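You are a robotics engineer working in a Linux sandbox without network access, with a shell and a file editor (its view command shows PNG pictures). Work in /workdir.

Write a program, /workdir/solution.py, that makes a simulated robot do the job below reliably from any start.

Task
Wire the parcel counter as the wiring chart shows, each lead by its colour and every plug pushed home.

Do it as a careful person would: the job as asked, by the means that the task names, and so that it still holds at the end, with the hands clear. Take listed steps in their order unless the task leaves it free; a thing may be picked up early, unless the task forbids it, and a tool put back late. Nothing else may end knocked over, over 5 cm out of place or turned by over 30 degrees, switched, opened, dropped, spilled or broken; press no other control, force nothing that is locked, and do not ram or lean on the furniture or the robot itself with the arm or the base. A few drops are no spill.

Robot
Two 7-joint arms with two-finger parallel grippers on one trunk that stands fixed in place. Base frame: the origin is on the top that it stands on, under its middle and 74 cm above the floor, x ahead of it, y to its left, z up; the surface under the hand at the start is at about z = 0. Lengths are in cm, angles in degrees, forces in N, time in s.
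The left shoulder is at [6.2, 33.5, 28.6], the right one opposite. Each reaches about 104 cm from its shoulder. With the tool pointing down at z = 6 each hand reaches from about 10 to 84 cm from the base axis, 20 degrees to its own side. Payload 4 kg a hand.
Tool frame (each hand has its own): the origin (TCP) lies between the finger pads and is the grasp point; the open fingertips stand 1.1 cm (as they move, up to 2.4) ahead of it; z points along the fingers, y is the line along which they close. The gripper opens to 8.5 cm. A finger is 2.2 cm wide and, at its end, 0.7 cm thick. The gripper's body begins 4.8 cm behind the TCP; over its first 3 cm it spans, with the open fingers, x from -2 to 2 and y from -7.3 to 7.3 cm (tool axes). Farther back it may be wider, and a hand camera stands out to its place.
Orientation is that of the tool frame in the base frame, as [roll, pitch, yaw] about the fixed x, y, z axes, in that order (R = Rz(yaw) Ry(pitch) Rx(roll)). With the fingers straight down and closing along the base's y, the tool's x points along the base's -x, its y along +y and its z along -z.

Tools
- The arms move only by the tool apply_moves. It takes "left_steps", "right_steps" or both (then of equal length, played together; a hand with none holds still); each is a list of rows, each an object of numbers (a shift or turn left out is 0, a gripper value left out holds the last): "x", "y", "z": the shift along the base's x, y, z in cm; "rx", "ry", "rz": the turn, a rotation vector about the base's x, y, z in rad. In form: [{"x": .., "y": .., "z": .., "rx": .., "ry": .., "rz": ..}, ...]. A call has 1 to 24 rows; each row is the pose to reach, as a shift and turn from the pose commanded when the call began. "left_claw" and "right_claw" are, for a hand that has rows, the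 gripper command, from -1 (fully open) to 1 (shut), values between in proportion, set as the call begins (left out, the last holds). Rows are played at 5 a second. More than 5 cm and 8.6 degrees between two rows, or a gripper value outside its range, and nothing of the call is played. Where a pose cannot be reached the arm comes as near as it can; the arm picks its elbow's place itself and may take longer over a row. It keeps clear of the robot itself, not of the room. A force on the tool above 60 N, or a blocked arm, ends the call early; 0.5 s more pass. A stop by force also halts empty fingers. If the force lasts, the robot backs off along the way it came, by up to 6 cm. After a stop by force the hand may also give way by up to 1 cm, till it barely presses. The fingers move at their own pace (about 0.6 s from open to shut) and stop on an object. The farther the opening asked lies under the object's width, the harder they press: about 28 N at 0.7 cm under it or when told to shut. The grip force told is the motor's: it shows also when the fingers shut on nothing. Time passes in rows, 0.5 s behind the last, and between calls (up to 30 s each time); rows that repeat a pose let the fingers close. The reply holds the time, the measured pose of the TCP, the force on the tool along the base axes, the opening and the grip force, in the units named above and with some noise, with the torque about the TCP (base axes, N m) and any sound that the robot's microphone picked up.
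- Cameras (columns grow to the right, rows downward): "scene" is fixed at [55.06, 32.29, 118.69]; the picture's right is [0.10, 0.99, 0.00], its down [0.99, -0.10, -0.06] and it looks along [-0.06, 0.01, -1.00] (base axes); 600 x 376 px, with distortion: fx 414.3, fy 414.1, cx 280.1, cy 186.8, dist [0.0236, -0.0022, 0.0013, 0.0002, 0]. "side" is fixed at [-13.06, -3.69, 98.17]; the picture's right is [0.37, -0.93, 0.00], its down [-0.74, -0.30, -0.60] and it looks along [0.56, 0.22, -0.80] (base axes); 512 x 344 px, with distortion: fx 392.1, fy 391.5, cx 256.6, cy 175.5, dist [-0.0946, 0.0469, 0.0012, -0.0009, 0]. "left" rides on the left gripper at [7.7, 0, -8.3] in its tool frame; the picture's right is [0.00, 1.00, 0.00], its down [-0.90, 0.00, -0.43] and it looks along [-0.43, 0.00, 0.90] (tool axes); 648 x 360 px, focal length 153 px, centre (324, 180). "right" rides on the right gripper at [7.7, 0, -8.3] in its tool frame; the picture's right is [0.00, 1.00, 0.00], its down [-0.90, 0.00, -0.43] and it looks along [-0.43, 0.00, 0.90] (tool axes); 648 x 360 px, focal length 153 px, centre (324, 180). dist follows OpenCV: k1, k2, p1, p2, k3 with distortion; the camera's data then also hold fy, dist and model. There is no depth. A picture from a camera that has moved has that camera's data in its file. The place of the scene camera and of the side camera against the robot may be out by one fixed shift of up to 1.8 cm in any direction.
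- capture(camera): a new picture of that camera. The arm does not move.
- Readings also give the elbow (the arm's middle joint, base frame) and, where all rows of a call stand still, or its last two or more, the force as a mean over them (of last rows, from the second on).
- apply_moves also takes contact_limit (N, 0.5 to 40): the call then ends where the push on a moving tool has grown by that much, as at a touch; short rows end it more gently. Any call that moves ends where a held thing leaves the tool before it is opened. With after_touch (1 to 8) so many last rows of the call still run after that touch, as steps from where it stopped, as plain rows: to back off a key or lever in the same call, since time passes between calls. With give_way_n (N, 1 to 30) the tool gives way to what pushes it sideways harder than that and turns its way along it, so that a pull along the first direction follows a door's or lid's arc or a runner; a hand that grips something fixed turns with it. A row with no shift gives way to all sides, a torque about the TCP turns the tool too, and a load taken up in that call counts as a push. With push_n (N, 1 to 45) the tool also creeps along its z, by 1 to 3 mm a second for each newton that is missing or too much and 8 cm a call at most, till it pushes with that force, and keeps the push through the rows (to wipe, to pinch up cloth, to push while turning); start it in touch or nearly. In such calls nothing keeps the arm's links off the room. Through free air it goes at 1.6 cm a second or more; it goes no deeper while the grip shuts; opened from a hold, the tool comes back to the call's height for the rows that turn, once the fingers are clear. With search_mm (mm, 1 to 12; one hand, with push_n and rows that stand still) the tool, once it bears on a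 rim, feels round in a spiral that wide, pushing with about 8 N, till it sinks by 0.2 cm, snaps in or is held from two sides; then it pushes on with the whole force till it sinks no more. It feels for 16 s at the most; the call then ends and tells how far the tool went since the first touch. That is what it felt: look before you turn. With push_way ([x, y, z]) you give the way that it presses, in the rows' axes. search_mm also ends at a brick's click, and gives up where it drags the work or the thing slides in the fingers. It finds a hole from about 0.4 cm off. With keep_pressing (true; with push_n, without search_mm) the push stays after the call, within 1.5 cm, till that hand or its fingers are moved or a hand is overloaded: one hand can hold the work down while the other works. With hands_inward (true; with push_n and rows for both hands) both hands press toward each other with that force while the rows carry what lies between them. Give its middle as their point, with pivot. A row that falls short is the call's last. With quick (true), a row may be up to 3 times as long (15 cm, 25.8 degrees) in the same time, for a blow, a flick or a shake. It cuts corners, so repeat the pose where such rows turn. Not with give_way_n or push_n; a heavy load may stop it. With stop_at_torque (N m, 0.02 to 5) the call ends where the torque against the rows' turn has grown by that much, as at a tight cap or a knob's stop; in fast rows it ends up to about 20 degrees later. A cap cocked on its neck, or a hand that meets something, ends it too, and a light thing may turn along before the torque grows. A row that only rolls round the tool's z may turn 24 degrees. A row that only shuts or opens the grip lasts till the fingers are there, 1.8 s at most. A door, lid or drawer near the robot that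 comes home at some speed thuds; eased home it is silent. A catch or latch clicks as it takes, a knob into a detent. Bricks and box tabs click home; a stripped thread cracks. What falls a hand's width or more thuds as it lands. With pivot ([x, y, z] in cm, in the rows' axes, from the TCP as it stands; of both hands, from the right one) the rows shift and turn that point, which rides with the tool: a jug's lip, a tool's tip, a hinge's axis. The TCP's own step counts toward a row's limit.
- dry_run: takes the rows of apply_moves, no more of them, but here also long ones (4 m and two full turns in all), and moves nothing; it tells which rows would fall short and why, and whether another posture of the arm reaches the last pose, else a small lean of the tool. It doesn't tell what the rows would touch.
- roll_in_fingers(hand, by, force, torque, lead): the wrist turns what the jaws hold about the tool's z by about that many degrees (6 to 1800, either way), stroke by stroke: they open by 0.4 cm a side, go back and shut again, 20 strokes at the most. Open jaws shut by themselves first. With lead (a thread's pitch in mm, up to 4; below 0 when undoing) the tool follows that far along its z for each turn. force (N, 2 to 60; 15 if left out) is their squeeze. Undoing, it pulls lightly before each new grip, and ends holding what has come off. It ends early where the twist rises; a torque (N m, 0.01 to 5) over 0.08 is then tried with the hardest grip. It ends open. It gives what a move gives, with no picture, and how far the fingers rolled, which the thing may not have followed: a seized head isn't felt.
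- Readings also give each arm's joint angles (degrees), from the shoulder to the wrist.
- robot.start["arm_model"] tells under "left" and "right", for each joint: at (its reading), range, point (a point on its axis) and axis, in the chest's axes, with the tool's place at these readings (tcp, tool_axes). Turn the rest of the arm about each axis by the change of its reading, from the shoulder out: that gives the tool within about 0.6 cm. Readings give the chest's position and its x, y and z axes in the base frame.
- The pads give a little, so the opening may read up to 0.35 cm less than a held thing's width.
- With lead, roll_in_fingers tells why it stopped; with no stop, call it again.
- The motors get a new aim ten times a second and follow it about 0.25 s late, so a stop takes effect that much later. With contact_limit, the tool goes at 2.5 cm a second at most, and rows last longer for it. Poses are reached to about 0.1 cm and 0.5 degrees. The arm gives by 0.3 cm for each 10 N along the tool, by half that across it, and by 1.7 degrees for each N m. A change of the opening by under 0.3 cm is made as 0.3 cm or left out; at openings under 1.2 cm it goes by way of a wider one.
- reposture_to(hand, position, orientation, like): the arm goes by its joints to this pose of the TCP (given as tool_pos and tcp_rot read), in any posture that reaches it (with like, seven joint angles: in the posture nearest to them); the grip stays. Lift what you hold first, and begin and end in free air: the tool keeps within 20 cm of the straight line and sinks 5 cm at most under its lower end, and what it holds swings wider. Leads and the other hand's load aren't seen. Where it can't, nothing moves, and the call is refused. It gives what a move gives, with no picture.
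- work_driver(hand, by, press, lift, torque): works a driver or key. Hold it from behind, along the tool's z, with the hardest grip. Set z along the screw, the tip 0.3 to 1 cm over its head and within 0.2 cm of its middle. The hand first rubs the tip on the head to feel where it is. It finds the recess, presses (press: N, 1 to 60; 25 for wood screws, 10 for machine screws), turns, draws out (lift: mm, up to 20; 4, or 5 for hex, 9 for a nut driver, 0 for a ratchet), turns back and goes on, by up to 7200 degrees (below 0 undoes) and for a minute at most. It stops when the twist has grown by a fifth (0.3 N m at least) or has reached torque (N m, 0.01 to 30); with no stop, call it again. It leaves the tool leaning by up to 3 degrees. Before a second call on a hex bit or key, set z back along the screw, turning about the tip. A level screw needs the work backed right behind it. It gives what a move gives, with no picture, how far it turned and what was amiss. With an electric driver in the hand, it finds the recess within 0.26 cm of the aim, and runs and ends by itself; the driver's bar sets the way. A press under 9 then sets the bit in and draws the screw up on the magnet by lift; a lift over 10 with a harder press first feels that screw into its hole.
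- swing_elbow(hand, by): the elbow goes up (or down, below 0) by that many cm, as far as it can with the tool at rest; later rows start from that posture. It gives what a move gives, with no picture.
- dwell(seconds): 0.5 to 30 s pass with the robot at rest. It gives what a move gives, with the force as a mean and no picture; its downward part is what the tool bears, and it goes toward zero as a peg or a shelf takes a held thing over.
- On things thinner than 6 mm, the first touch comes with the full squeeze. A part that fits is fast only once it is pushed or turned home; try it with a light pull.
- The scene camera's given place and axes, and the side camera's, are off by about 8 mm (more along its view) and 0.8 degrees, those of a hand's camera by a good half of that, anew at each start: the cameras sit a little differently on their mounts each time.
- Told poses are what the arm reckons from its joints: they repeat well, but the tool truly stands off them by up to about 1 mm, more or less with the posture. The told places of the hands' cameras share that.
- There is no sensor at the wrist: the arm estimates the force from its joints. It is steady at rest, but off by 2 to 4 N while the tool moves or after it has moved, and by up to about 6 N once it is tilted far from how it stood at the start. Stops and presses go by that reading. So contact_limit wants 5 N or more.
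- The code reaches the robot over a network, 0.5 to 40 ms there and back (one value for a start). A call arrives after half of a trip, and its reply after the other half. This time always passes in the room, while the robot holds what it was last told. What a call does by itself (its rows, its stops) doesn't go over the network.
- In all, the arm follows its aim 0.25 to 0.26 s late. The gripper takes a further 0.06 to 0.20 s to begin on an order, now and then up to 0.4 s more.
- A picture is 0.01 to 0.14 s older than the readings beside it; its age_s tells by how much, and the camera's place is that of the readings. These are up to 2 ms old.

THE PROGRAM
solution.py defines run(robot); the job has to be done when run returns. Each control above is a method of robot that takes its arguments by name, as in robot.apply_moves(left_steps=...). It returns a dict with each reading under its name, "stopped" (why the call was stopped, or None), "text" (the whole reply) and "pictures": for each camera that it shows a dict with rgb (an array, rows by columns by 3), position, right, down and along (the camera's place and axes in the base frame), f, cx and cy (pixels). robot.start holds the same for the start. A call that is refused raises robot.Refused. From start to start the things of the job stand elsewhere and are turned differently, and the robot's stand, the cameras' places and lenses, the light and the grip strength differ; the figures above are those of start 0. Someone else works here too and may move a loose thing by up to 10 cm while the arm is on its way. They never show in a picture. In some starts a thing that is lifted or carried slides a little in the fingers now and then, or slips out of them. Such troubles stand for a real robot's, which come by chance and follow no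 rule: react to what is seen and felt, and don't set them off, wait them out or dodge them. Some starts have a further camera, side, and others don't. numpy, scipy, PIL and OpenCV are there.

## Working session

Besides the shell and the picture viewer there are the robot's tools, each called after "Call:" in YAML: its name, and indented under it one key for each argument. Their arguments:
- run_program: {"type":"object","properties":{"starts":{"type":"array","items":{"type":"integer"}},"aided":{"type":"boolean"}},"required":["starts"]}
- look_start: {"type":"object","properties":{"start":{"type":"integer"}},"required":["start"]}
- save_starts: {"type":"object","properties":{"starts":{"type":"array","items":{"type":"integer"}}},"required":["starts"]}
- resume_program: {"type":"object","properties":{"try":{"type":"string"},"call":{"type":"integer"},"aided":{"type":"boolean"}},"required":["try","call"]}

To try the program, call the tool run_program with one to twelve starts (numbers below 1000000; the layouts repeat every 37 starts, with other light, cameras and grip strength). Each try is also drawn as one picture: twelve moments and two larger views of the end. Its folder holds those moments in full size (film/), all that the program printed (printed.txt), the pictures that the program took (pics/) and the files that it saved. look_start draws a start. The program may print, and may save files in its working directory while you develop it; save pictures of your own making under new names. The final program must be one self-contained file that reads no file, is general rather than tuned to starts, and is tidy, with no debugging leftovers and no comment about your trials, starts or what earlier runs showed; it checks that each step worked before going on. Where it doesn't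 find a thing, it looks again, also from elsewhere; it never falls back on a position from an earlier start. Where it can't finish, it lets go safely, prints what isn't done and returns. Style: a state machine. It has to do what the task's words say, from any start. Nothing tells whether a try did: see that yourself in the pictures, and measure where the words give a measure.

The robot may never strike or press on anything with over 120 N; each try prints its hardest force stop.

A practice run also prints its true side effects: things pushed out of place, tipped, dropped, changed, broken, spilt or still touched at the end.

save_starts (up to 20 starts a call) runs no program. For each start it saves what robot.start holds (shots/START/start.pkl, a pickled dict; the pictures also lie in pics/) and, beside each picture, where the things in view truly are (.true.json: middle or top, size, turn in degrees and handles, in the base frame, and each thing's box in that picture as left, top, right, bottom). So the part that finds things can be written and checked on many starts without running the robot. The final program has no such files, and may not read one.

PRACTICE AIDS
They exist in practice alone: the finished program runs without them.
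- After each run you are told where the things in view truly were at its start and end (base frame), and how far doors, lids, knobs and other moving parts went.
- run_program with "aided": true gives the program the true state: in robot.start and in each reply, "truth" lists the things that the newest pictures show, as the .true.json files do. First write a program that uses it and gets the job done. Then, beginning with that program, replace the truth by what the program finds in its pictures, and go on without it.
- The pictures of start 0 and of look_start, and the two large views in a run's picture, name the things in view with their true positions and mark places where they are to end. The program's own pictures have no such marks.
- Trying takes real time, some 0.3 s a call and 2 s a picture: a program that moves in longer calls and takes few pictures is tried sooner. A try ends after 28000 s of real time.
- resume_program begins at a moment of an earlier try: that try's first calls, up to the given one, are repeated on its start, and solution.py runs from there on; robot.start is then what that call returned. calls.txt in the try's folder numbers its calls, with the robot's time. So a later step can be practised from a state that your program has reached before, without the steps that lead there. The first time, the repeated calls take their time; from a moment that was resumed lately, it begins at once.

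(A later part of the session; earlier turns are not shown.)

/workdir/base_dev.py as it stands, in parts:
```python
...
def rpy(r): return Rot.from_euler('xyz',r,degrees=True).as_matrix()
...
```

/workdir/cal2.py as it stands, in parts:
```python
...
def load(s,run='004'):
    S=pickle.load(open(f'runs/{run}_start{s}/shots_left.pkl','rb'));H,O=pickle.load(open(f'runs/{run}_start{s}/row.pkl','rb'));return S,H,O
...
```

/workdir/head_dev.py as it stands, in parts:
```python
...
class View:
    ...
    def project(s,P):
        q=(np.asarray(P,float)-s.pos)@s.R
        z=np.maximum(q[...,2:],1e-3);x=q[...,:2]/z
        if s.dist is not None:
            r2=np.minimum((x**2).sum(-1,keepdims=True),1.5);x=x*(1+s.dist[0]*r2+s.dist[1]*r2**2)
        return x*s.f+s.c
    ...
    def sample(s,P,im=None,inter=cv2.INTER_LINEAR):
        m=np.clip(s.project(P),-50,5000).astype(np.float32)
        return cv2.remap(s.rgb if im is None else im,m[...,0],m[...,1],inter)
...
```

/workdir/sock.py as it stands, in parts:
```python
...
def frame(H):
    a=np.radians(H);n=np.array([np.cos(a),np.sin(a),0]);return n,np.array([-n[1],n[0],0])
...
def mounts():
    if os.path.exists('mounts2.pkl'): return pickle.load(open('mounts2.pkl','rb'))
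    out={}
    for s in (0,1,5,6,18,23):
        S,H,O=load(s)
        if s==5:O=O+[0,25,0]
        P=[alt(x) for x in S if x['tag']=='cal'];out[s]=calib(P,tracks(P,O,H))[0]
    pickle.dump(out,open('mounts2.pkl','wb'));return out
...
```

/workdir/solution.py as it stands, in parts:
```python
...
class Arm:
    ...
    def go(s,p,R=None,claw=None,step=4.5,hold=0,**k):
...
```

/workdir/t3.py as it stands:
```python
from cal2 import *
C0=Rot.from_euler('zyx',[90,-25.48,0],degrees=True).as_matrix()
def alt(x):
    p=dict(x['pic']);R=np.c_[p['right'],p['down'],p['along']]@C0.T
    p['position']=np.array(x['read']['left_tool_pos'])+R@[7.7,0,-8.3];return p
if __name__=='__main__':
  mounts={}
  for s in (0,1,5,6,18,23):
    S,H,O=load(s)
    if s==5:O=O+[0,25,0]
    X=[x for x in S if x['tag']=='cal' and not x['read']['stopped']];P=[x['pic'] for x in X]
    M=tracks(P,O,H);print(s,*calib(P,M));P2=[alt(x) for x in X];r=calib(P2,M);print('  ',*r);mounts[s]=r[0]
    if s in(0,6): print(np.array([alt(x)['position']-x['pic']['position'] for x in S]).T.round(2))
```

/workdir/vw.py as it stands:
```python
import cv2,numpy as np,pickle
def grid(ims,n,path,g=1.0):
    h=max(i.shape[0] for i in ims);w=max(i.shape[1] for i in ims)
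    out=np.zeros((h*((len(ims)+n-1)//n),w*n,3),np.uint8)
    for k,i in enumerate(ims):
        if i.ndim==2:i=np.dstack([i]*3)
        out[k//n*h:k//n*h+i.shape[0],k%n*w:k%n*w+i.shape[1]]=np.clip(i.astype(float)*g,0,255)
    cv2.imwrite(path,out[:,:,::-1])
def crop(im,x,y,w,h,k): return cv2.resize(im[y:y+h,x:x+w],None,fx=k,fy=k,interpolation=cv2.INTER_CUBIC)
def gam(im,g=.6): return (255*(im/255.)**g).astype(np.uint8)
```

View /workdir/v/a.png

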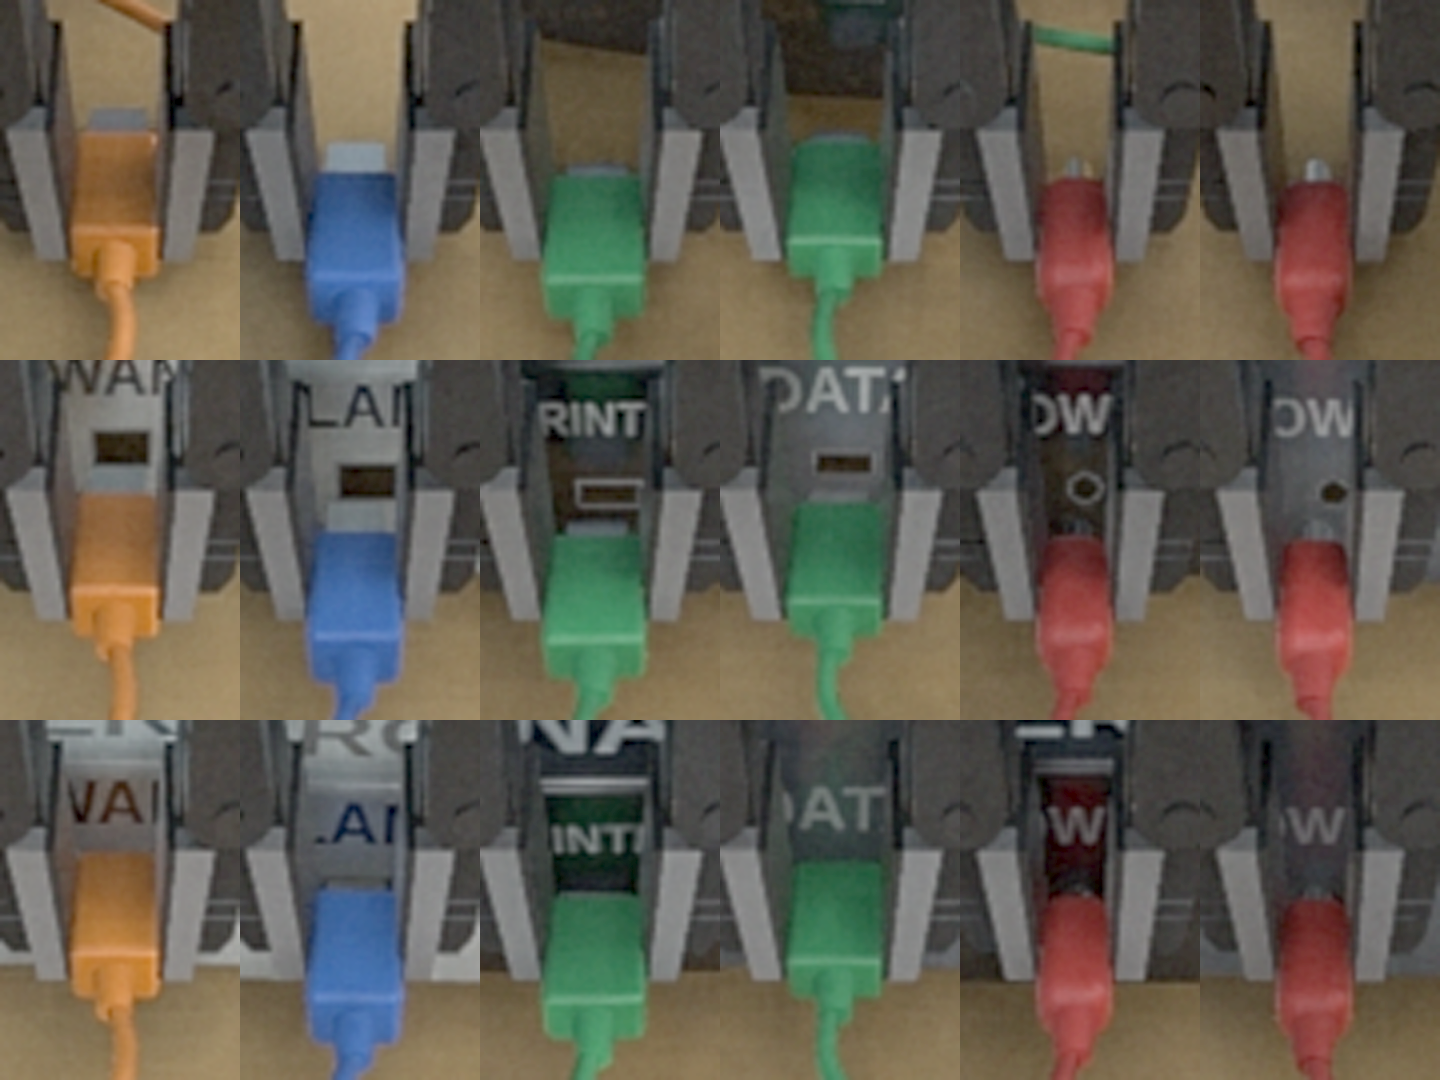

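```bash
cd /workdir; python3 -c "
from vw import *
S=pickle.load(open('runs/005_start0/shots_left.pkl','rb'))
from base_dev import rpy
for i,s in enumerate(S):
    if s['tag']=='grip':
        r=s['read'];p=np.array(r['left_tool_pos'])
        o=[]
        for x in S[i-2:i+1]:
            t=min([t for t in x['truth'] if 'plug' in t['name']],key=lambda t:np.linalg.norm(t['centre']-p));o.append((t['centre'],t['yaw']))
        print(t['name'][0],*o,(p-s['cmd'][0]).round(2),r['left_contact_force'],r['left_moment'],r['t'])
"; sed -n 5,24p runs/005_start0/calls.txt | tr '\n' ';'; grep -n -A9 "^4[3-9] " runs/005_start0/calls.txt | tr '\n' ';'
```

```text
o ([18.9, 7.0, 0.7], -165.0) ([18.9, 7.0, 0.7], -165.0) ([18.9, 7.0, 0.7], -165.0) [ 0.03 -0.07 -0.05] [0.3, 0.0, 0.0] [-0.14, 0.21, -0.02] 15.1
o ([24.4, 8.4, 0.7], -166.0) ([24.4, 8.4, 0.7], -166.0) ([24.4, 8.4, 0.7], -167.0) [ 0.01 -0.02 -0.02] [0.5, 0.4, 0.2] [-0.3, 0.23, 0.05] 34.8
b ([34.7, 25.7, 0.7], -163.0) ([34.7, 25.7, 0.7], -163.0) ([35.2, 25.9, 0.7], -163.0) [ 0.81 -0.73  0.06] [-1.5, -0.6, -0.2] [0.13, -0.02, 0.2] 54.1
b ([42.0, 26.4, 0.7], -148.0) ([42.0, 26.4, 0.7], -148.0) ([42.0, 26.4, 0.7], -148.0) [ 0.01 -0.01 -0.  ] [-0.8, -0.5, -0.4] [-0.07, 0.05, -0.02] 74.6
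g ([47.8, 27.8, 0.6], -118.0) ([47.8, 27.8, 0.6], -118.0) ([47.7, 27.6, 0.6], -118.0) [ 0.68 -0.61  0.02] [-0.5, -0.6, 1.1] [0.05, 0.1, 0.14] 92.0
g ([50.0, 25.5, 0.6], -130.0) ([50.0, 25.5, 0.6], -130.0) ([50.0, 25.4, 0.6], -131.0) [ 0.01 -0.06  0.02] [-0.4, -0.5, -1.0] [-0.14, -0.04, -0.02] 113.8
r ([55.6, 41.4, 0.7], -145.0) ([55.6, 41.4, 0.7], -145.0) ([55.8, 41.5, 0.7], -145.0) [ 0.73 -0.64 -0.03] [-0.3, -0.4, -0.6] [-0.22, 0.23, -0.03] 132.6
r ([60.5, 44.1, 0.7], -96.0) ([60.5, 44.1, 0.7], -96.0) ([60.4, 43.5, 0.7], -97.0) [ 1.   -0.64 -0.08] [-0.7, 0.2, 1.0] [-0.04, 0.16, 0.07] 151.6
y ([64.6, 50.1, 0.6], -125.0) ([64.6, 50.1, 0.6], -125.0) ([64.6, 50.1, 0.6], -126.0) [ 0.04 -0.01  0.02] [-0.6, 0.5, 0.1] [-0.23, 0.03, 0.07] 173.8
y ([68.1, 53.9, 0.6], -73.0) ([68.1, 53.9, 0.6], -73.0) ([68.1, 53.8, 0.6], -74.0) [ 0.01 -0.02  0.06] [0.8, -0.1, 1.5] [-0.07, 0.31, 0.05] 195.3
5 7.7 s capture;6 9.5 s apply_moves;7 9.6 s capture;8 13.4 s apply_moves;9 15.1 s apply_moves;10 15.2 s capture;11 16.5 s apply_moves;12 18.0 s apply_moves;13 19.3 s apply_moves;14 19.3 s capture;15 20.6 s apply_moves;16 23.1 s apply_moves;17 23.1 s capture;18 26.2 s apply_moves;19 26.2 s capture;20 27.3 s apply_moves;21 28.6 s apply_moves;22 28.6 s capture;23 30.0 s apply_moves;24 30.0 s capture;43:43 49.2 s apply_moves;44:44 49.2 s capture;45:45 49.3 s capture;46:46 50.9 s apply_moves;47:47 50.9 s capture;48:48 52.4 s apply_moves;49:49 54.1 s apply_moves;50-50 54.1 s capture;51-51 55.5 s apply_moves;52-52 57.2 s apply_moves;53-53 58.5 s apply_moves;54-54 58.5 s capture;55-55 59.6 s apply_moves;56-56 61.2 s apply_moves;57-57 61.2 s capture;58-58 65.8 s apply_moves;
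```

```bash
cd /workdir; rm v/a.png; cat > t5.py <<'E'
from sock import *
import json
MT=mounts()
cols=dict(yellow=(220,220,0),red=(255,0,0),green=(0,180,0),blue=(0,60,255),orange=(255,130,0),wood=(120,80,40),white=(150,150,150))
D={k:[] for k in cols};W=[]
def chroma(c):
    c=np.asarray(c,float)+4;s=c.sum(-1);return np.stack([(c[...,0]-c[...,1])/s,(c[...,0]+c[...,1]-2*c[...,2])/s/2],-1)
def woodref(rgb):
    c=chroma(rgb[::3,::3]).reshape(-1,2);m=(c[:,1]>.1)&(c[:,0]>0)&(c[:,0]<.25);return np.median(rgb[::3,::3].reshape(-1,3)[m],0)
for s in range(37):
    d=pickle.load(open(f'shots/{s}/start.pkl','rb'));rgb=d['pictures']['left']['rgb'];w=woodref(rgb);W.append(w)
    for t in json.load(open(f'shots/{s}/pics/000_left.true.json'))['things']:
        if 'plug' not in t['name']:continue
        x0,y0,x1,y1=t['box'];px=cv2.blur(rgb,(2,2))[max(y0,0):y1,max(x0,0):x1].reshape(-1,3)
        if len(px)<40:continue
        k=t['name'].split()[0];dirn=dict(yellow=(-.3,1),red=(1,0),green=(-1,0),blue=(0,-1),orange=(1,.5))[k]
        o=np.argsort(-chroma(px)@dirn)[:12];D[k].append((px[o].mean(0),w))
for s in (0,1,5,6,18,23):
    S,H,O=load(s)
    for x in S:
        if x['tag'] not in('plug','sock'):continue
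        v=View(alt(x),MT[s]);w=woodref(v.rgb);D['wood'].append((w,w))
        for t in x['truth']:
            if 'plug' not in t['name']:continue
            p=v.project(t['centre']).round().astype(int)
            if 150<p[0]<500 and 5<p[1]<190:D[t['name'].split()[0]].append((v.rgb[p[1]-1:p[1]+2,p[0]-1:p[0]+2].mean((0,1)),w))
D['wood']+=[(w,w) for w in W]
ims=[]
for norm in (0,1):
    im=np.full((500,500,3),255,np.uint8)
    for g in range(0,500,40):im[(g+10)%500]=225;im[:,(g+10)%500]=225
    im[250]=0;im[:,210]=0
    for k,L in D.items():
        if not L:continue
        C=np.array([chroma(c*(np.array([130,96,52])/w if norm else 1)) for c,w in L]);print(norm,k,np.median(C,0),np.percentile(C,[3,97],axis=0).T.ravel(),np.median([c/w.sum()*278 for c,w in L],0).round())
        for c in C:cv2.circle(im,(int(210+c[0]*400),int(250-c[1]*400)),1,cols[k],-1)
    ims.append(im)
top=np.hstack(ims+[np.zeros((500,200,3),np.uint8)])
ch=[gam(crop([x for x in load(s)[0] if x['tag']=='chart'][0]['pic']['rgb'],124,30,400,200,1),.8) for s in (0,1,5,6,18,23)]
cv2.imwrite('v/a.png',np.vstack([top,np.hstack(ch[:3]),np.hstack(ch[3:])])[:,:,::-1]);print(np.percentile(W,[0,50,100],axis=0))
E
python3 t5.py
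```

```text
Traceback (most recent call last):
  File "/workdir/t5.py", line 14, in <module>
    x0,y0,x1,y1=t['box'];px=cv2.blur(rgb,(2,2))[max(y0,0):y1,max(x0,0):x1].reshape(-1,3)
                ~^^^^^^^
KeyError: 'box'
```

View /workdir/v/a.png

```text
The path /workdir/v/a.png does not exist. Please provide a valid path.
```

```bash
cd /workdir; sed -i "s/        if 'plug' not in t\['name'\]:continue\n        x0/X/; s/^        x0,y0,x1,y1=/        if 'box' not in t:continue\n        x0,y0,x1,y1=/" t5.py; python3 t5.py
```

```text
0 yellow [0.069 0.343] [0.04  0.095 0.311 0.372] [160. 137.  30.]
0 red [0.387 0.225] [0.317 0.446 0.188 0.25 ] [127.  42.  35.]
0 green [-0.318  0.05 ] [-0.358 -0.252  0.034  0.084] [ 36. 106.  60.]
0 blue [-0.14  -0.331] [-0.168 -0.113 -0.368 -0.271] [ 36.  75. 143.]
0 orange [0.277 0.361] [0.226 0.334 0.304 0.411] [121.  61.  14.]
0 wood [0.08  0.171] [0.053 0.099 0.155 0.195] [121.  97.  59.]
1 yellow [0.113 0.367] [0.103 0.126 0.34  0.387] [160. 137.  30.]
1 red [0.432 0.261] [0.36  0.485 0.237 0.278] [127.  42.  35.]
1 green [-0.314  0.09 ] [-0.348 -0.242  0.075  0.11 ] [ 36. 106.  60.]
1 blue [-0.136 -0.286] [-0.162 -0.099 -0.322 -0.222] [ 36.  75. 143.]
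1 orange [0.32  0.384] [0.284 0.383 0.332 0.432] [121.  61.  14.]
1 wood [0.117 0.21 ] [0.117 0.117 0.21  0.21 ] [121.  97.  59.]
[[ 70.  57.  32.]
 [ 92.  73.  44.]
 [122. 102.  68.]]
```

View /workdir/v/a.png

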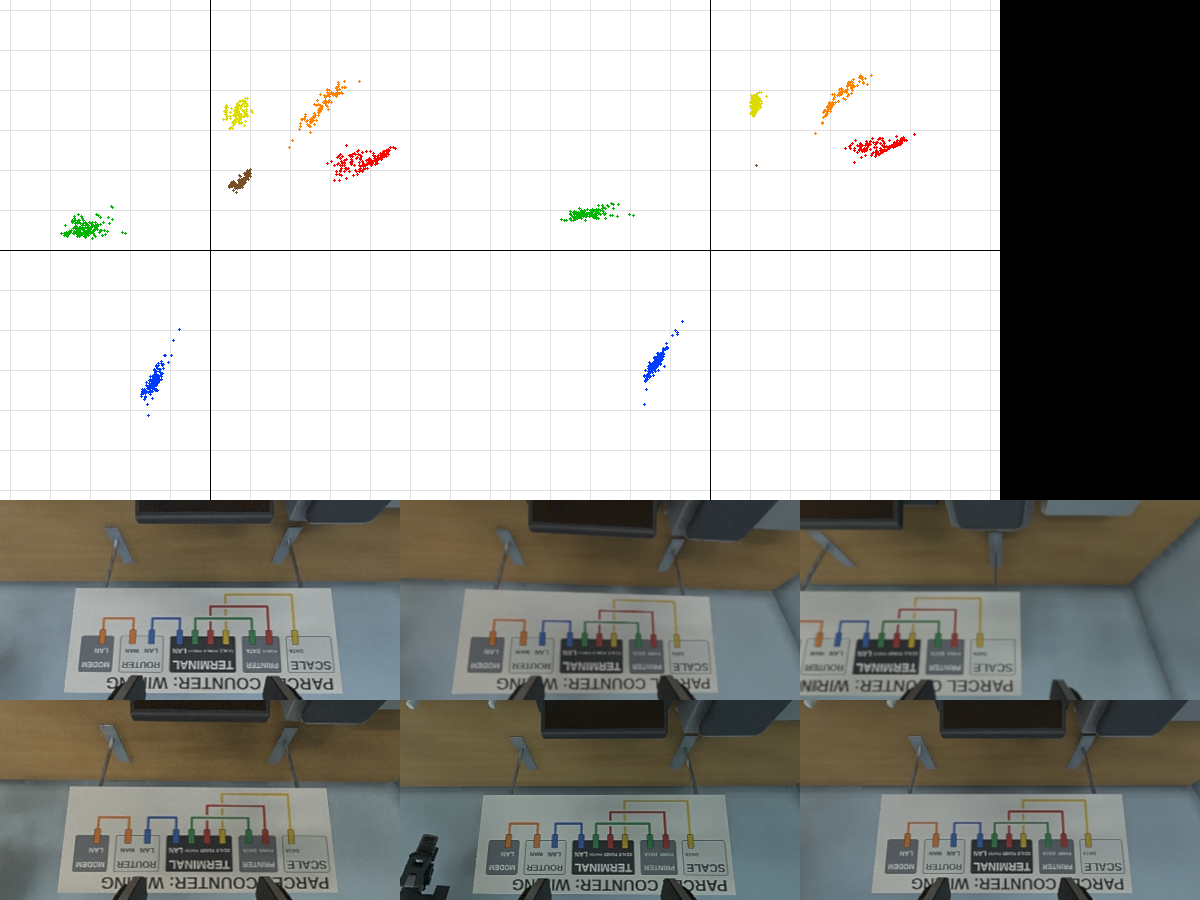

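```bash
cd /workdir; cat > pfit.py <<'E'
from sock import *
from scipy.ndimage import map_coordinates
TINT=dict(yellow=(.113,.367),red=(.42,.26),green=(-.31,.09),blue=(-.136,-.286),orange=(.31,.375),wood=(.117,.21),plain=(.04,.04))
KIND=dict(yellow='usb',green='usb',red='round',blue='lan',orange='lan')
DIM=dict(usb=(1.8,1.2,.9,.6),round=(1.3,1.3,1.,.6),lan=(1.6,1.4,1.3,.7))
def chroma(c):
    c=np.asarray(c,np.float32)+4;s=c.sum(-1);return np.stack([(c[...,0]-c[...,1])/s,(c[...,0]+c[...,1]-2*c[...,2])/s/2],-1)
def balanced(rgb):
    px=rgb[::3,::3].reshape(-1,3);c=chroma(px);w=np.median(px[(c[:,1]>.1)&(c[:,0]>0)&(c[:,0]<.25)],0)
    return rgb*(np.array([130,96,52])/w).astype(np.float32)
def member(bal,col):
    c=chroma(cv2.GaussianBlur(bal,(0,0),.6));t=np.array(TINT[col])
    return np.clip(np.min([(c-o)@((t-o)/((t-o)**2).sum()) for k,o in TINT.items() if k!=col],0),0,1).astype(np.float32)
def body(kind,b=.07):
    w,h,_,_=DIM[kind]
    if kind=='round':
        a=np.arange(24)*np.pi/12
        return np.vstack([np.c_[np.full(24,x),r*np.cos(a),r*np.sin(a)] for x,r in ((0,.53),(-.15,.65),(-2.6,.65),(-2.8,.5))])
    return np.array([[-1.4+i*(1.4-b*(m!=0)),j*(w/2-b*(m!=1)),k*(h/2-b*(m!=2))] for i in(1,-1) for j in(1,-1) for k in(1,-1) for m in range(3)])
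def fit(v,col,p,R,sig,mode='A',grow=1e-3):
    bal=balanced(v.rgb);M=member(bal,col);B=body(KIND[col]);x=np.zeros(7);sig=np.r_[sig,grow]
    def pose(x): 
        Q=R@Rot.from_rotvec(x[3:6]).as_matrix();return p+R@(x[:3]+[-1.4,0,0])+1.4*Q[:,0],Q
    for it,reach in enumerate((7,4,2.5,2.5)):
        q,Q=pose(x);idx=cv2.convexHull(v.project(q+B@Q.T).astype(np.float32),returnPoints=False)[:,0]
        P=[];N=[]
        for a,b in zip(B[idx],B[np.roll(idx,-1)]):
            d=v.project(q+Q@b)-v.project(q+Q@a);L=np.linalg.norm(d)
            if L<.7:continue
            k=int(L+.5);P+=[a+(b-a)*(i+.5)/k for i in range(k)];N+=[np.array([d[1],-d[0]])/L]*k
        P=np.array(P);N=np.array(N);S=v.project(q+P@Q.T)
        boot=v.project(q+np.outer(np.linspace(-2.8,-4.2,12),Q[:,0]));sc=153/((q-2.8*Q[:,0]-v.pos)@v.R[:,2])
        keep=np.linalg.norm(S[:,None]-boot,axis=2).min(1)>.36*sc+1.5;P,N,S=P[keep],N[keep],S[keep]
        t=np.arange(-reach,reach+.01,.25);G=S[:,None]+t[:,None]*N[:,None]
        A=map_coordinates(M,[G[...,1],G[...,0]],order=1)
        if mode!='A' and it>=2:
            I=np.stack([map_coordinates(bal[...,c],[G[...,1],G[...,0]],order=1) for c in range(3)],-1)
            if mode=='L':I=I**2.2
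            if mode=='C':I=I-I.mean(-1,keepdims=True)
            a,b=I[:,:4].mean(1),I[:,-4:].mean(1);w=a-b
            if mode in'BL': w=a-b*((a*b).sum(1)/(b*b).sum(1))[:,None]
            okk=(A[:,:4].mean(1)>.5)&(A[:,-4:].mean(1)<.5)
            A=((I-b[:,None])*w[:,None]).sum(-1)/((a-b)*w).sum(1)[:,None]*okk[:,None]
        cross=(A[:,:-1]>=.5)&(A[:,1:]<.5);j=np.where(cross,abs(t[:-1]),99).argmin(1);ok=cross.any(1);r=np.arange(len(j))
        off=t[j]+.25*(A[r,j]-.5)/(A[r,j]-A[r,j+1]+1e-9);E=(S+off[:,None]*N)[ok];Pk=P[ok];Nk=N[ok]
        def res(x):
            q,Q=pose(x);e=(((v.project(q+Pk@Q.T)-E)*Nk).sum(1)+x[6])/(reach/6)
            return np.r_[np.sign(e)*np.sqrt(np.log1p(e*e)),x/sig]
        x=least_squares(res,x,x_scale=np.minimum(sig,.2)).x
    e=res(x)[:-7]
    return *pose(x),(abs(e)<1.2).sum()/len(ok),x[6]
def yawR(h): return Rot.from_euler('z',h,degrees=True).as_matrix()
if __name__=='__main__':
  MT=mounts();rng=np.random.default_rng(0)
  for mode in 'ABCL':
    for s in (0,1,6,18):
        S,H,O=load(s);seen=[t for t in S[0]['truth'] if 'plug' in t['name']][::-1];X=[x for x in S if x['tag']=='plug'];out=[];t0=time.time()
        for t,x in zip(seen,X):
            col=t['name'].split()[0];w,h,nose,_=DIM[KIND[col]];R=yawR(t['yaw']+90);p=np.r_[t['centre'][:2],h/2]+R[:,0]*(t['size'][2]/2-nose)
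            q,Q,sc,g=fit(View(alt(x),MT[s]),col,p+np.r_[rng.normal(0,.2,2),0],yawR(t['yaw']+90+rng.normal(0,6)),[1,1,.001,.001,.001,.5],mode,1)
            out.append([*(q-p)[:2],np.degrees(Rot.from_matrix(Q@R.T).as_rotvec()[2]),sc,g])
        out=np.array(out);print(mode,s,out.mean(0).round(2),out.std(0).round(2),out[:,4].round(1))
    S=pickle.load(open('runs/005_start0/shots_left.pkl','rb'));out=[]
    for x in S:
        if x['tag'] not in('grip','pre'):continue
        tp=np.array(x['read']['left_tool_pos']);t=min([t for t in x['truth'] if 'plug' in t['name']],key=lambda t:np.linalg.norm(t['centre']-tp+2*Z))
        col=t['name'].split()[0];w,h,nose,_=DIM[KIND[col]];TR=rpy(x['read']['left_tcp_rot']);R=TR@tool0.T if 0 else yawR(np.degrees(np.arctan2(-TR[0,1],TR[1,1])))
        if x['tag']=='grip':
            p=np.r_[t['centre'][:2],h/2]+R[:,0]*(t['size'][2]/2-nose);loc=TR.T@(p-tp);loc[1]=0;LR=TR.T@R
        p=tp+TR@loc;R=TR@LR
        q,Q,sc,g=fit(View(alt(x),MT[0]),col,p,R,[1,.3,1,.01,.3,.01],mode)
        out.append([*(R.T@(q-p)),np.degrees(Rot.from_matrix(R.T@Q).as_rotvec()[1]),sc])
    out=np.array(out);print('  hand',out.mean(0).round(2),out.std(0).round(2),'diff',(out[1::2]-out[::2]).mean(0).round(2),(out[1::2]-out[::2]).std(0).round(2))
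E
python3 pfit.py
```

```text
A 0 [ 0.07  0.1   0.08  0.85 -0.01] [0.12 0.09 0.44 0.07 0.53] [ 0.6  0.5 -0.6 -0.6 -0.6 -0.6  0.  -0.   0.7  0.5]
A 1 [-0.11  0.03 -0.3   0.87  0.02] [0.09 0.11 0.38 0.04 0.41] [ 0.5  0.4 -0.5 -0.5 -0.5 -0.4  0.2  0.2  0.6  0.2]
A 6 [ 0.   -0.01  0.5   0.87  0.11] [0.12 0.11 0.39 0.07 0.63] [ 0.1 -0.  -0.4 -0.4 -0.4 -0.4 -0.  -0.   1.4  1.2]
A 18 [0.02 0.11 0.17 0.86 0.06] [0.08 0.14 0.58 0.08 0.61] [ 0.1 -0.2 -0.6 -0.5 -0.4 -0.4  0.1  0.1  1.3  1. ]
  hand [ 0.08  0.06 -0.31  5.82  0.84] [0.26 0.03 0.22 4.09 0.06] diff [ 0.02 -0.01 -0.01  0.51  0.03] [0.15 0.02 0.12 4.47 0.08]
B 0 [ 0.1   0.06  0.45  0.98 -0.15] [0.06 0.08 0.41 0.02 0.07] [-0.1 -0.1 -0.1 -0.1 -0.3 -0.3 -0.2 -0.2 -0.  -0.1]
B 1 [-0.07  0.01 -0.11  0.98 -0.14] [0.06 0.05 0.62 0.02 0.13] [-0.2 -0.3  0.1  0.1 -0.2 -0.3 -0.1 -0.2 -0.2 -0.3]
B 6 [ 0.04 -0.04  0.21  0.97 -0.17] [0.04 0.06 0.86 0.03 0.14] [-0.4 -0.4 -0.1 -0.  -0.1 -0.2 -0.2 -0.1 -0.3  0. ]
B 18 [ 0.02  0.04  0.11  0.98 -0.21] [0.1  0.06 1.34 0.04 0.14] [-0.3 -0.4 -0.1 -0.1 -0.4 -0.2 -0.2 -0.1  0.  -0.3]
  hand [ 0.23  0.04 -0.32  1.44  0.98] [0.15 0.02 0.06 3.22 0.03] diff [-0.05 -0.02  0.02  1.41  0.01] [0.12 0.02 0.06 4.   0.03]
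C 0 [ 0.1   0.04  0.24  0.99 -0.24] [0.04 0.08 0.3  0.02 0.07] [-0.2 -0.2 -0.1 -0.1 -0.3 -0.2 -0.3 -0.3 -0.3 -0.3]
C 1 [-0.08 -0.01 -0.39  0.99 -0.16] [0.04 0.03 0.23 0.02 0.14] [-0.1 -0.1  0.   0.  -0.2 -0.2 -0.1 -0.1 -0.3 -0.5]
C 6 [ 0.03 -0.07  0.22  0.99 -0.15] [0.05 0.04 0.27 0.01 0.05] [-0.1 -0.2 -0.1 -0.  -0.1 -0.2 -0.2 -0.1 -0.2 -0.2]
C 18 [-0.01  0.01  0.1   0.99 -0.24] [0.04 0.04 0.33 0.01 0.07] [-0.3 -0.3 -0.1 -0.1 -0.3 -0.2 -0.3 -0.3 -0.3 -0.3]
  hand [ 0.27  0.02 -0.35  1.79  0.99] [0.14 0.02 0.08 2.48 0.01] diff [ 0.01 -0.01  0.   -0.38  0.  ] [0.05 0.01 0.04 2.56 0.02]
L 0 [ 0.09  0.03  0.14  0.98 -0.41] [0.03 0.08 0.3  0.02 0.07] [-0.4 -0.4 -0.4 -0.5 -0.3 -0.3 -0.4 -0.4 -0.5 -0.5]
L 1 [-0.07 -0.02 -0.2   0.99 -0.28] [0.03 0.03 0.32 0.01 0.1 ] [-0.4 -0.4 -0.2 -0.2 -0.2 -0.3 -0.2 -0.2 -0.5 -0.4]
L 6 [ 0.01 -0.06  0.46  0.98 -0.34] [0.04 0.05 0.47 0.02 0.12] [-0.5 -0.5 -0.4 -0.4 -0.2 -0.4 -0.3 -0.2 -0.3 -0.3]
L 18 [-0.   -0.02  0.14  0.95 -0.46] [0.05 0.09 0.34 0.12 0.07] [-0.5 -0.5 -0.4 -0.4 -0.6 -0.3 -0.5 -0.4 -0.5 -0.4]
  hand [ 0.54  0.01 -0.47 -4.68  0.97] [0.17 0.02 0.09 3.58 0.03] diff [-0.03 -0.01 -0.02  1.56  0.01] [0.05 0.02 0.04 3.08 0.04]
```

```bash
cd /workdir; rm v/a.png; cat > t6.py <<'E'
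from sock import *
MT=mounts()
S=pickle.load(open('runs/005_start0/shots_left.pkl','rb'));n,u=frame(-44.75);O=np.array([54.907,24.512,1.0])
U,N=np.meshgrid(np.arange(45,-45,-.08),np.arange(5,-28,-.08));P=O+U[...,None]*u+N[...,None]*n
grid([gam(View(alt(x),MT[0]).sample(P),.8) for x in (load(0)[0][0],S[-1])],1,'v/a.png',1.2)
def fk(m,q):
    R=np.eye(3);t=np.zeros(3);P=[];A=[]
    for a,p,d in zip(np.array(m['axis']),np.array(m['point']),np.radians(q-m['at'])):
        P.append(R@p+t);A.append(R@a);Q=Rot.from_rotvec(a*d).as_matrix();t=t+R@(p-Q@p);R=R@Q
    return np.array(P),np.array(A),R@m['tcp']+t,R@np.array(m['tool_axes']).T
for s in (0,5,18,23):
    S=load(s)[0];d=pickle.load(open(f'shots/{s}/start.pkl','rb'));m=d['arm_model']['left'];E=[];F=[];J=[]
    for a,b in zip(S,S[1:]):
        a,b=a['read'],b['read'];q=np.array(a['left_joint angles']);qb=np.array(b['left_joint angles']);_,_,p0,R0=fk(m,q);Pb,_,p1,R1=fk(m,qb);w=Rot.from_matrix(R1@R0.T).as_rotvec()
        F.append(np.linalg.norm(p1+d['chest position']-b['left_tool_pos']))
        for f in np.r_[np.linspace(0,1,30),1,1]:
            P,A,p,R=fk(m,q);Jm=np.vstack([np.cross(A,p-P).T/30,A.T]);e=np.r_[(p0+(p1-p0)*f-p)/30,(Rot.from_rotvec(w*f)*Rot.from_matrix(R0@R.T)).as_rotvec()]
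            q=q+np.degrees(Jm.T@np.linalg.solve(Jm@Jm.T+1e-4*np.eye(6),e))
        E.append(np.linalg.norm(fk(m,q)[0][3]-Pb[3]));J.append(abs(q-qb).max())
    print(s,'fk',np.max(F).round(2),'elbow',np.round(E).astype(int),'joint',np.round(J).astype(int))
E
python3 t6.py
```

```text
0 fk 0.14 elbow [0 1 0 4 3 0 2 0 0 0 0 0 0 0 0 0 0 0 0 0 0 0 0 0 0 0 0 0 0 0 0 0 0] joint [ 1  4  0 11 13  1  7  0  0  0  0  0  0  0  0  0  0  1  0  0  2  1  1  1  1  0  1  0  1  1  1  0  0]
5 fk 0.09 elbow [0 2 5 2 0 5 0 2 0 0 3 0 0 0 0 0 0 0 0 0 0 0] joint [ 0 12 41  8  0 54  0  5  0  0  9  0  0  0  0  1  0  0  0  0  0  0]
18 fk 0.13 elbow [ 0  1  0 11  1  0  9  0  0  0  0  0  0  0  0  0  5  3  1  1  3  1  4  0  1  0  0  0  0  0  0  0  0] joint [ 0  5  1 59  7  1 29  1  0  1  0  1  0  1  1  0 20 37 18 19 10  4 15  0  3  0  0  0  0  0  1  0  0]
23 fk 0.1 elbow [0 1 0 2 0 0 0 0 0 0 0 0 0 0 0 0 0 0 0 0 1 0 0 0 0 0 0 0 0 0 0 0 0] joint [0 2 0 7 0 0 0 1 0 1 0 0 0 0 1 0 0 1 1 0 2 0 0 1 1 0 0 0 0 0 0 0 0]
```

View /workdir/v/a.png

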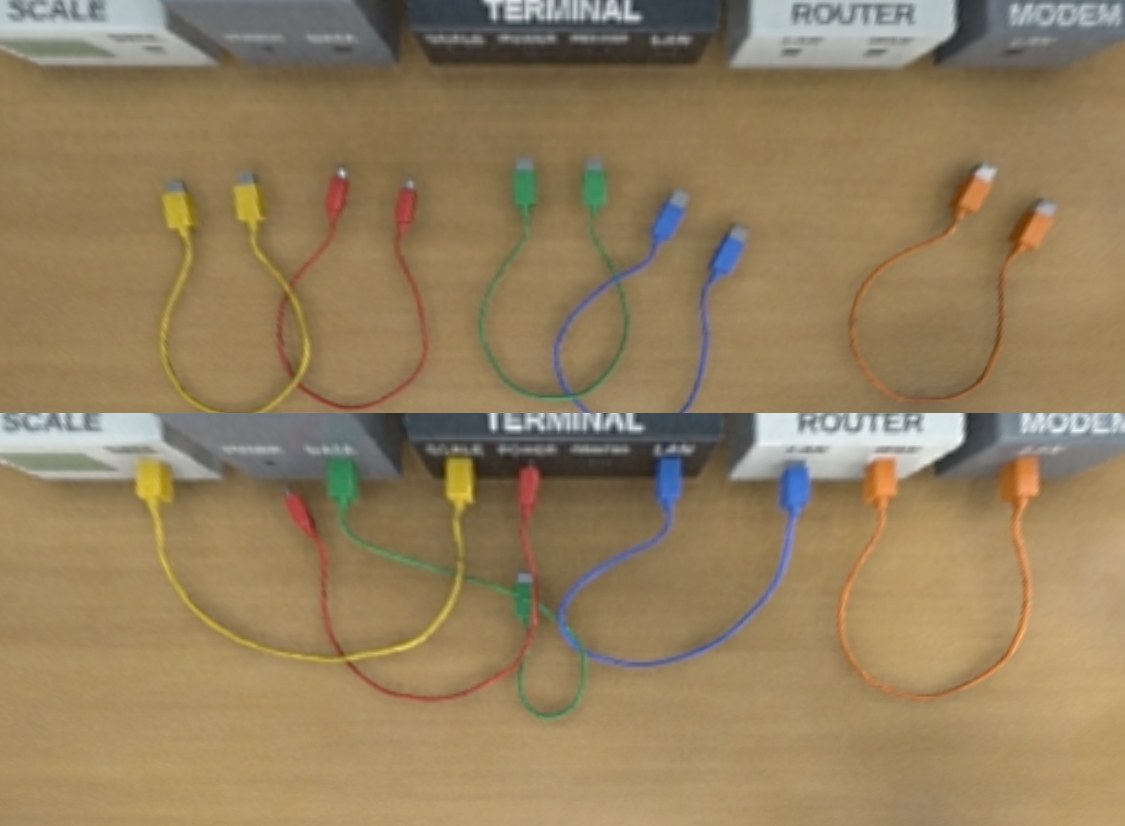

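```bash
cd /workdir; df -h . | tail -1; mkdir -p src; cat > src/1_base.py <<'E'
"""Wire the parcel counter as its chart shows.

Lengths are in cm and angles in degrees. Unless said otherwise, poses are in the counter's frame:
its origin is on the desk under the middle of the terminal's front, x points into the devices,
y runs along the row toward the scale and z is up. A plug's frame has its origin in the middle of
the body's front face, with x along the nose.
"""
from collections import Counter, namedtuple
from itertools import product

import cv2
import numpy as np
from scipy.ndimage import map_coordinates
from scipy.optimize import least_squares
from scipy.spatial.transform import Rotation

# ---------------------------------------------------------------- the shapes of the things

Kind = namedtuple("Kind", "width height nose hole round")
DATA = Kind(1.8, 1.2, 0.9, (1.25, 0.5), False)
POWER = Kind(1.3, 1.3, 1.0, (0.58, 0.58), True)
LAN = Kind(1.6, 1.4, 1.3, (1.22, 0.85), False)
BODY_LENGTH = 2.8
BOOT_LENGTH = 0.8
CABLE_LENGTH = 38.0

# The sockets in the order in which the chart draws them; the terminal's have a light rim.
Socket = namedtuple("Socket", "name y kind rimmed")
SOCKETS = (
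    Socket("scale DATA", 31.0, DATA, False),
    Socket("printer POWER", 22.3, POWER, False),
    Socket("printer DATA", 16.7, DATA, False),
    Socket("terminal SCALE", 7.8, DATA, True),
    Socket("terminal POWER", 2.6, POWER, True),
    Socket("terminal PRINTER", -2.6, DATA, True),
    Socket("terminal LAN", -7.8, LAN, True),
    Socket("router LAN", -17.3, LAN, False),
    Socket("router WAN", -23.7, LAN, False),
    Socket("modem LAN", -34.0, LAN, False),
)
SOCKET_HEIGHT = 3.0

# Level patches (shade, height, x from, x to, y from, y to): the devices' tops, then bare desk.
DEVICES = (("white", 6, 0, 5, 29, 42), ("grey", 10, 0, 5, 14, 25), ("black", 6, 1, 13, -10, 10),
           ("white", 6, 1, 10, -27, -14), ("grey", 6, 1, 9, -39, -31))
BARE_DESK = (("wood", 0, -16, -2, 0, 42), ("wood", 0, -16, -2, -42, 0), ("wood", 0, 0, 12, -52, -44),
             ("wood", 0, 0, 12, 48, 56), ("wood", 0, 17, 23, -40, -14))

# Chromaticities (see chroma) in a picture that is balanced so that the desk has the colour WOOD.
WOOD = np.array([130.0, 96.0, 52.0])
LEAD_TINTS = {"yellow": (0.113, 0.367), "red": (0.42, 0.26), "green": (-0.31, 0.09),
              "blue": (-0.136, -0.286), "orange": (0.31, 0.375)}
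TINTS = {**LEAD_TINTS, "wood": (0.117, 0.21), "plain": (0.04, 0.04)}

FULL_GAP = 8.5
FINGERTIP = 2.41      # how far the tips of the nearly shut fingers stand ahead of the TCP
PAD_HALF = 1.1        # half a finger's width
GRIP_AT = -1.6        # where along a plug the pads' middle goes, so that they stay off the device
PUSH_FORCE = 30.0
CARRY_HEIGHT = 5.5    # of a plug's axis: clear of the plugs that are already in
STAND_OFF = 1.3       # between nose and socket, where the camera sees both


class Trouble(Exception):
    """A step did not go as it should."""


# ---------------------------------------------------------------- geometry

class Pose:
    """A place p with axes R."""

    def __init__(self, p=(0, 0, 0), R=np.eye(3)):
        self.p, self.R = np.array(p, float), np.array(R, float)

    def __mul__(self, other):
        return Pose(self.apply(other.p), self.R @ other.R)

    def apply(self, points):
        return np.asarray(points, float) @ self.R.T + self.p

    def inverse(self):
        return Pose(-self.R.T @ self.p, self.R.T)

    def moved(self, x=0.0, y=0.0, z=0.0):
        return Pose(self.p + (x, y, z), self.R)

    def raised_to(self, z):
        return self.moved(z=max(z - self.p[2], 0.0))

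    def way_to(self, other):
        """The shift and the rotation vector (rad) that lead to the other pose."""
        return other.p - self.p, Rotation.from_matrix(other.R @ self.R.T).as_rotvec()

    @property
    def heading(self):
        """Where a plug's nose points, or a tool's camera looks, seen from above."""
        return np.degrees(np.arctan2(-self.R[0, 1], self.R[1, 1]))


def turned(axes, angles):
    return Rotation.from_euler(axes, angles, degrees=True).as_matrix()


def level(x, y, z, heading=0.0):
    return Pose((x, y, z), turned("z", heading))


def tool_at(x, y, z, heading=0.0, tilt=0.0, roll=0.0):
    """The tool pointing down, its fingers tilted toward the heading and rolled about it."""
    return Pose((x, y, z), turned("ZXY", (heading, roll, 180 - tilt)))


def small_pose(numbers):
    """The pose of a shift and a rotation vector."""
    return Pose(numbers[:3], Rotation.from_rotvec(numbers[3:6]).as_matrix())


def steps_along(poses, stride=4.0, turn=8.0):
    """Evenly spaced poses from the first pose (left out) through all the others."""
    steps = []
    for a, b in zip(poses, poses[1:]):
        shift, rotation = a.way_to(b)
        count = int(max(np.linalg.norm(shift) / stride, np.degrees(np.linalg.norm(rotation)) / turn)) + 1
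        steps += [Pose(a.p + shift * part, Rotation.from_rotvec(rotation * part).as_matrix() @ a.R)
                  for part in np.arange(1, count + 1) / count]
    return steps


def lattice(xs, ys, zs):
    """The points of a grid; an axis given as a single number is dropped."""
    axes = [np.asarray(values, float) for values in (xs, ys, zs)]
    points = np.stack(np.meshgrid(*axes, indexing="ij"), -1)
    return points.reshape([len(axis) for axis in axes if axis.ndim] + [3])


def ramp(value, zero, one):
    return np.clip((value - zero) / (one - zero), 0, 1)


def seat_of(socket):
    """The pose of a plug that is home in this socket."""
    return level(0, socket.y, SOCKET_HEIGHT)


CAMERA_MOUNT = Pose((7.7, 0, -8.3), turned("zy", (90, -25.48)))


E
cat > src/2_vision.py <<'E'
# ---------------------------------------------------------------- pictures

def chroma(rgb):
    """Red against green and yellow against blue, as shares of the brightness."""
    r, g, b = np.moveaxis(np.asarray(rgb, np.float32) + 4, -1, 0)
    return np.stack([r - g, (r + g) / 2 - b], -1) / (r + g + b)[..., None]


def told_camera(picture):
    axes = np.column_stack([picture["right"], picture["down"], picture["along"]])
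    return Pose(picture["position"], Rotation.from_matrix(axes).as_matrix())


def values_at(image, pixels):
    return map_coordinates(image, [pixels[..., 1], pixels[..., 0]], order=1)


class View:
    """A picture with its camera's pose and, for a hand's camera, the tool's pose and opening."""

    def __init__(self, picture, camera, tool=None, gap=FULL_GAP):
        self.rgb = np.asarray(picture["rgb"], np.float32)
        self.camera, self.tool, self.gap = camera, tool, gap
        self.focal = np.array([picture["f"], picture.get("fy", picture["f"])])
        self.centre = np.array([picture["cx"], picture["cy"]]) - 0.5
        self.distortion = picture.get("dist")
        self.shares = {}

    def project(self, points):
        local = (np.asarray(points, float) - self.camera.p) @ self.camera.R
        flat = local[..., :2] / np.maximum(local[..., 2:], 1e-3)
        if self.distortion is not None:
            r2 = np.minimum((flat ** 2).sum(-1, keepdims=True), 1.5)
            flat = flat * (1 + self.distortion[0] * r2 + self.distortion[1] * r2 ** 2)
        return flat * self.focal + self.centre

    def sight_lines(self, points):
        """Unit directions to the points, in the camera's axes."""
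        local = (points - self.camera.p) @ self.camera.R
        return local / np.linalg.norm(local, axis=-1, keepdims=True)

    def rectify(self, image, grid):
        """What the image shows at a two-dimensional grid of points."""
        pixels = np.clip(self.project(grid), -9, 9999).astype(np.float32)
        return cv2.remap(np.asarray(image, np.float32), pixels, None, cv2.INTER_LINEAR)

    def unhidden(self, margin=0.3):
        """1 where the picture shows the room and 0 where it shows the gripper."""
        mask = np.ones(self.rgb.shape[:2], np.float32)
        if self.tool is None:
            return mask
        half, tip = self.gap / 2, FINGERTIP - 1.3 * (self.gap / FULL_GAP) ** 2
        parts = [lattice((-2.2, 2.2 + margin), (-7.5, 7.5), (-4.6 + margin, -7.5))]
        for side in (1, -1):
            xs = (-PAD_HALF - margin, PAD_HALF + margin)
            inner = side * (half - margin)
            parts.append(lattice(xs, (inner, side * (half + 1.0 + margin)), (tip + margin, tip - 4)))
            parts.append(lattice(np.multiply(xs, 1.4), (inner, side * (half + 3.5)), (tip - 3.8, -7)))
        for corners in parts:
            pixels = self.project(self.tool.apply(corners.reshape(-1, 3)))
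            cv2.fillConvexPoly(mask, cv2.convexHull(pixels.round().astype(np.int32)), 0)
        return mask

    def share(self, colour):
        """For each pixel, how much of this colour it has rather than any other, from 0 to 1."""
        if not self.shares:
            some = self.rgb[::3, ::3].reshape(-1, 3)
            red, yellow = chroma(some).T
            desk = some[(yellow > 0.1) & (red > 0) & (red < 0.25)]
            gain = WOOD / np.maximum(np.median(desk, 0), 1) if len(desk) > 200 else np.ones(3)
            tints = chroma(cv2.GaussianBlur(self.rgb, (0, 0), 0.6) * gain)
            for name, tint in TINTS.items():
                ways = [(other, np.subtract(tint, other)) for other in TINTS.values() if other != tint]
                parts = [(tints - other) @ (way / (way @ way)) for other, way in ways]
                self.shares[name] = np.clip(np.min(parts, 0), 0, 1).astype(np.float32)
        return self.shares[colour]

    def any_lead(self):
        return np.max([self.share(colour) for colour in LEAD_TINTS], 0)


# ---------------------------------------------------------------- finding the counter

def shade_maps(rgb):
    """How well each pixel passes for wood, or for a white, grey or black casing."""
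    r, g, b = np.moveaxis(cv2.GaussianBlur(rgb, (0, 0), 1) + 2, -1, 0)
    warmth, redness, light = np.log(r / b), np.log(r / g), np.log(r + g + b)
    wood = ramp(warmth, 0.25, 0.5) * ramp(redness, 0, 0.12) * ramp(redness, 0.7, 0.5)
    light -= np.median(light[wood > 0.5] if (wood > 0.5).any() else light)
    plain = ramp(warmth, 0.35, 0.15)
    return {"wood": wood, "white": plain * ramp(light, 0.1, 0.5), "black": plain * ramp(light, -0.2, -0.6),
            "grey": plain * ramp(light, -0.7, -0.4) * ramp(light, 0.6, 0.3)}


def find_counter(views):
    """The counter's rough pose in the views' frame, by its pattern of shades; None if unclear."""
    span = np.arange(-150, 151)
    shades = [shade_maps(view.rgb) for view in views]
    masks = [view.unhidden() for view in views]
    plans = {}
    for shade, height in {patch[:2] for patch in DEVICES + BARE_DESK}:
        grid = lattice(span, span, height)
        votes = sum(view.rectify(maps[shade] * mask, grid) for view, maps, mask in zip(views, shades, masks))
        voters = sum(view.rectify(mask, grid) for view, mask in zip(views, masks))
        plans[shade, height] = (votes + 0.05) / (voters + 0.3)
    weights = np.array([1.0] * len(DEVICES) + [0.5] * len(BARE_DESK))
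    found = []
    for heading in range(-180, 180, 2):
        grid = level(0, 0, 0, heading).apply(lattice(span, span, 0))
        cells = (grid[..., 1::-1] - span[0]).astype(np.float32)
        rotated = {key: cv2.remap(plan, cells, None, cv2.INTER_LINEAR) for key, plan in plans.items()}
        score = 0
        for (shade, height, x0, x1, y0, y1), weight in zip(DEVICES + BARE_DESK, weights / weights.sum()):
            mean = cv2.blur(rotated[shade, height], (y1 - y0 + 1, x1 - x0 + 1), anchor=(0, 0))
            score = score + weight * np.log(np.roll(mean, (-x0, -y0), (0, 1)) + 0.05)
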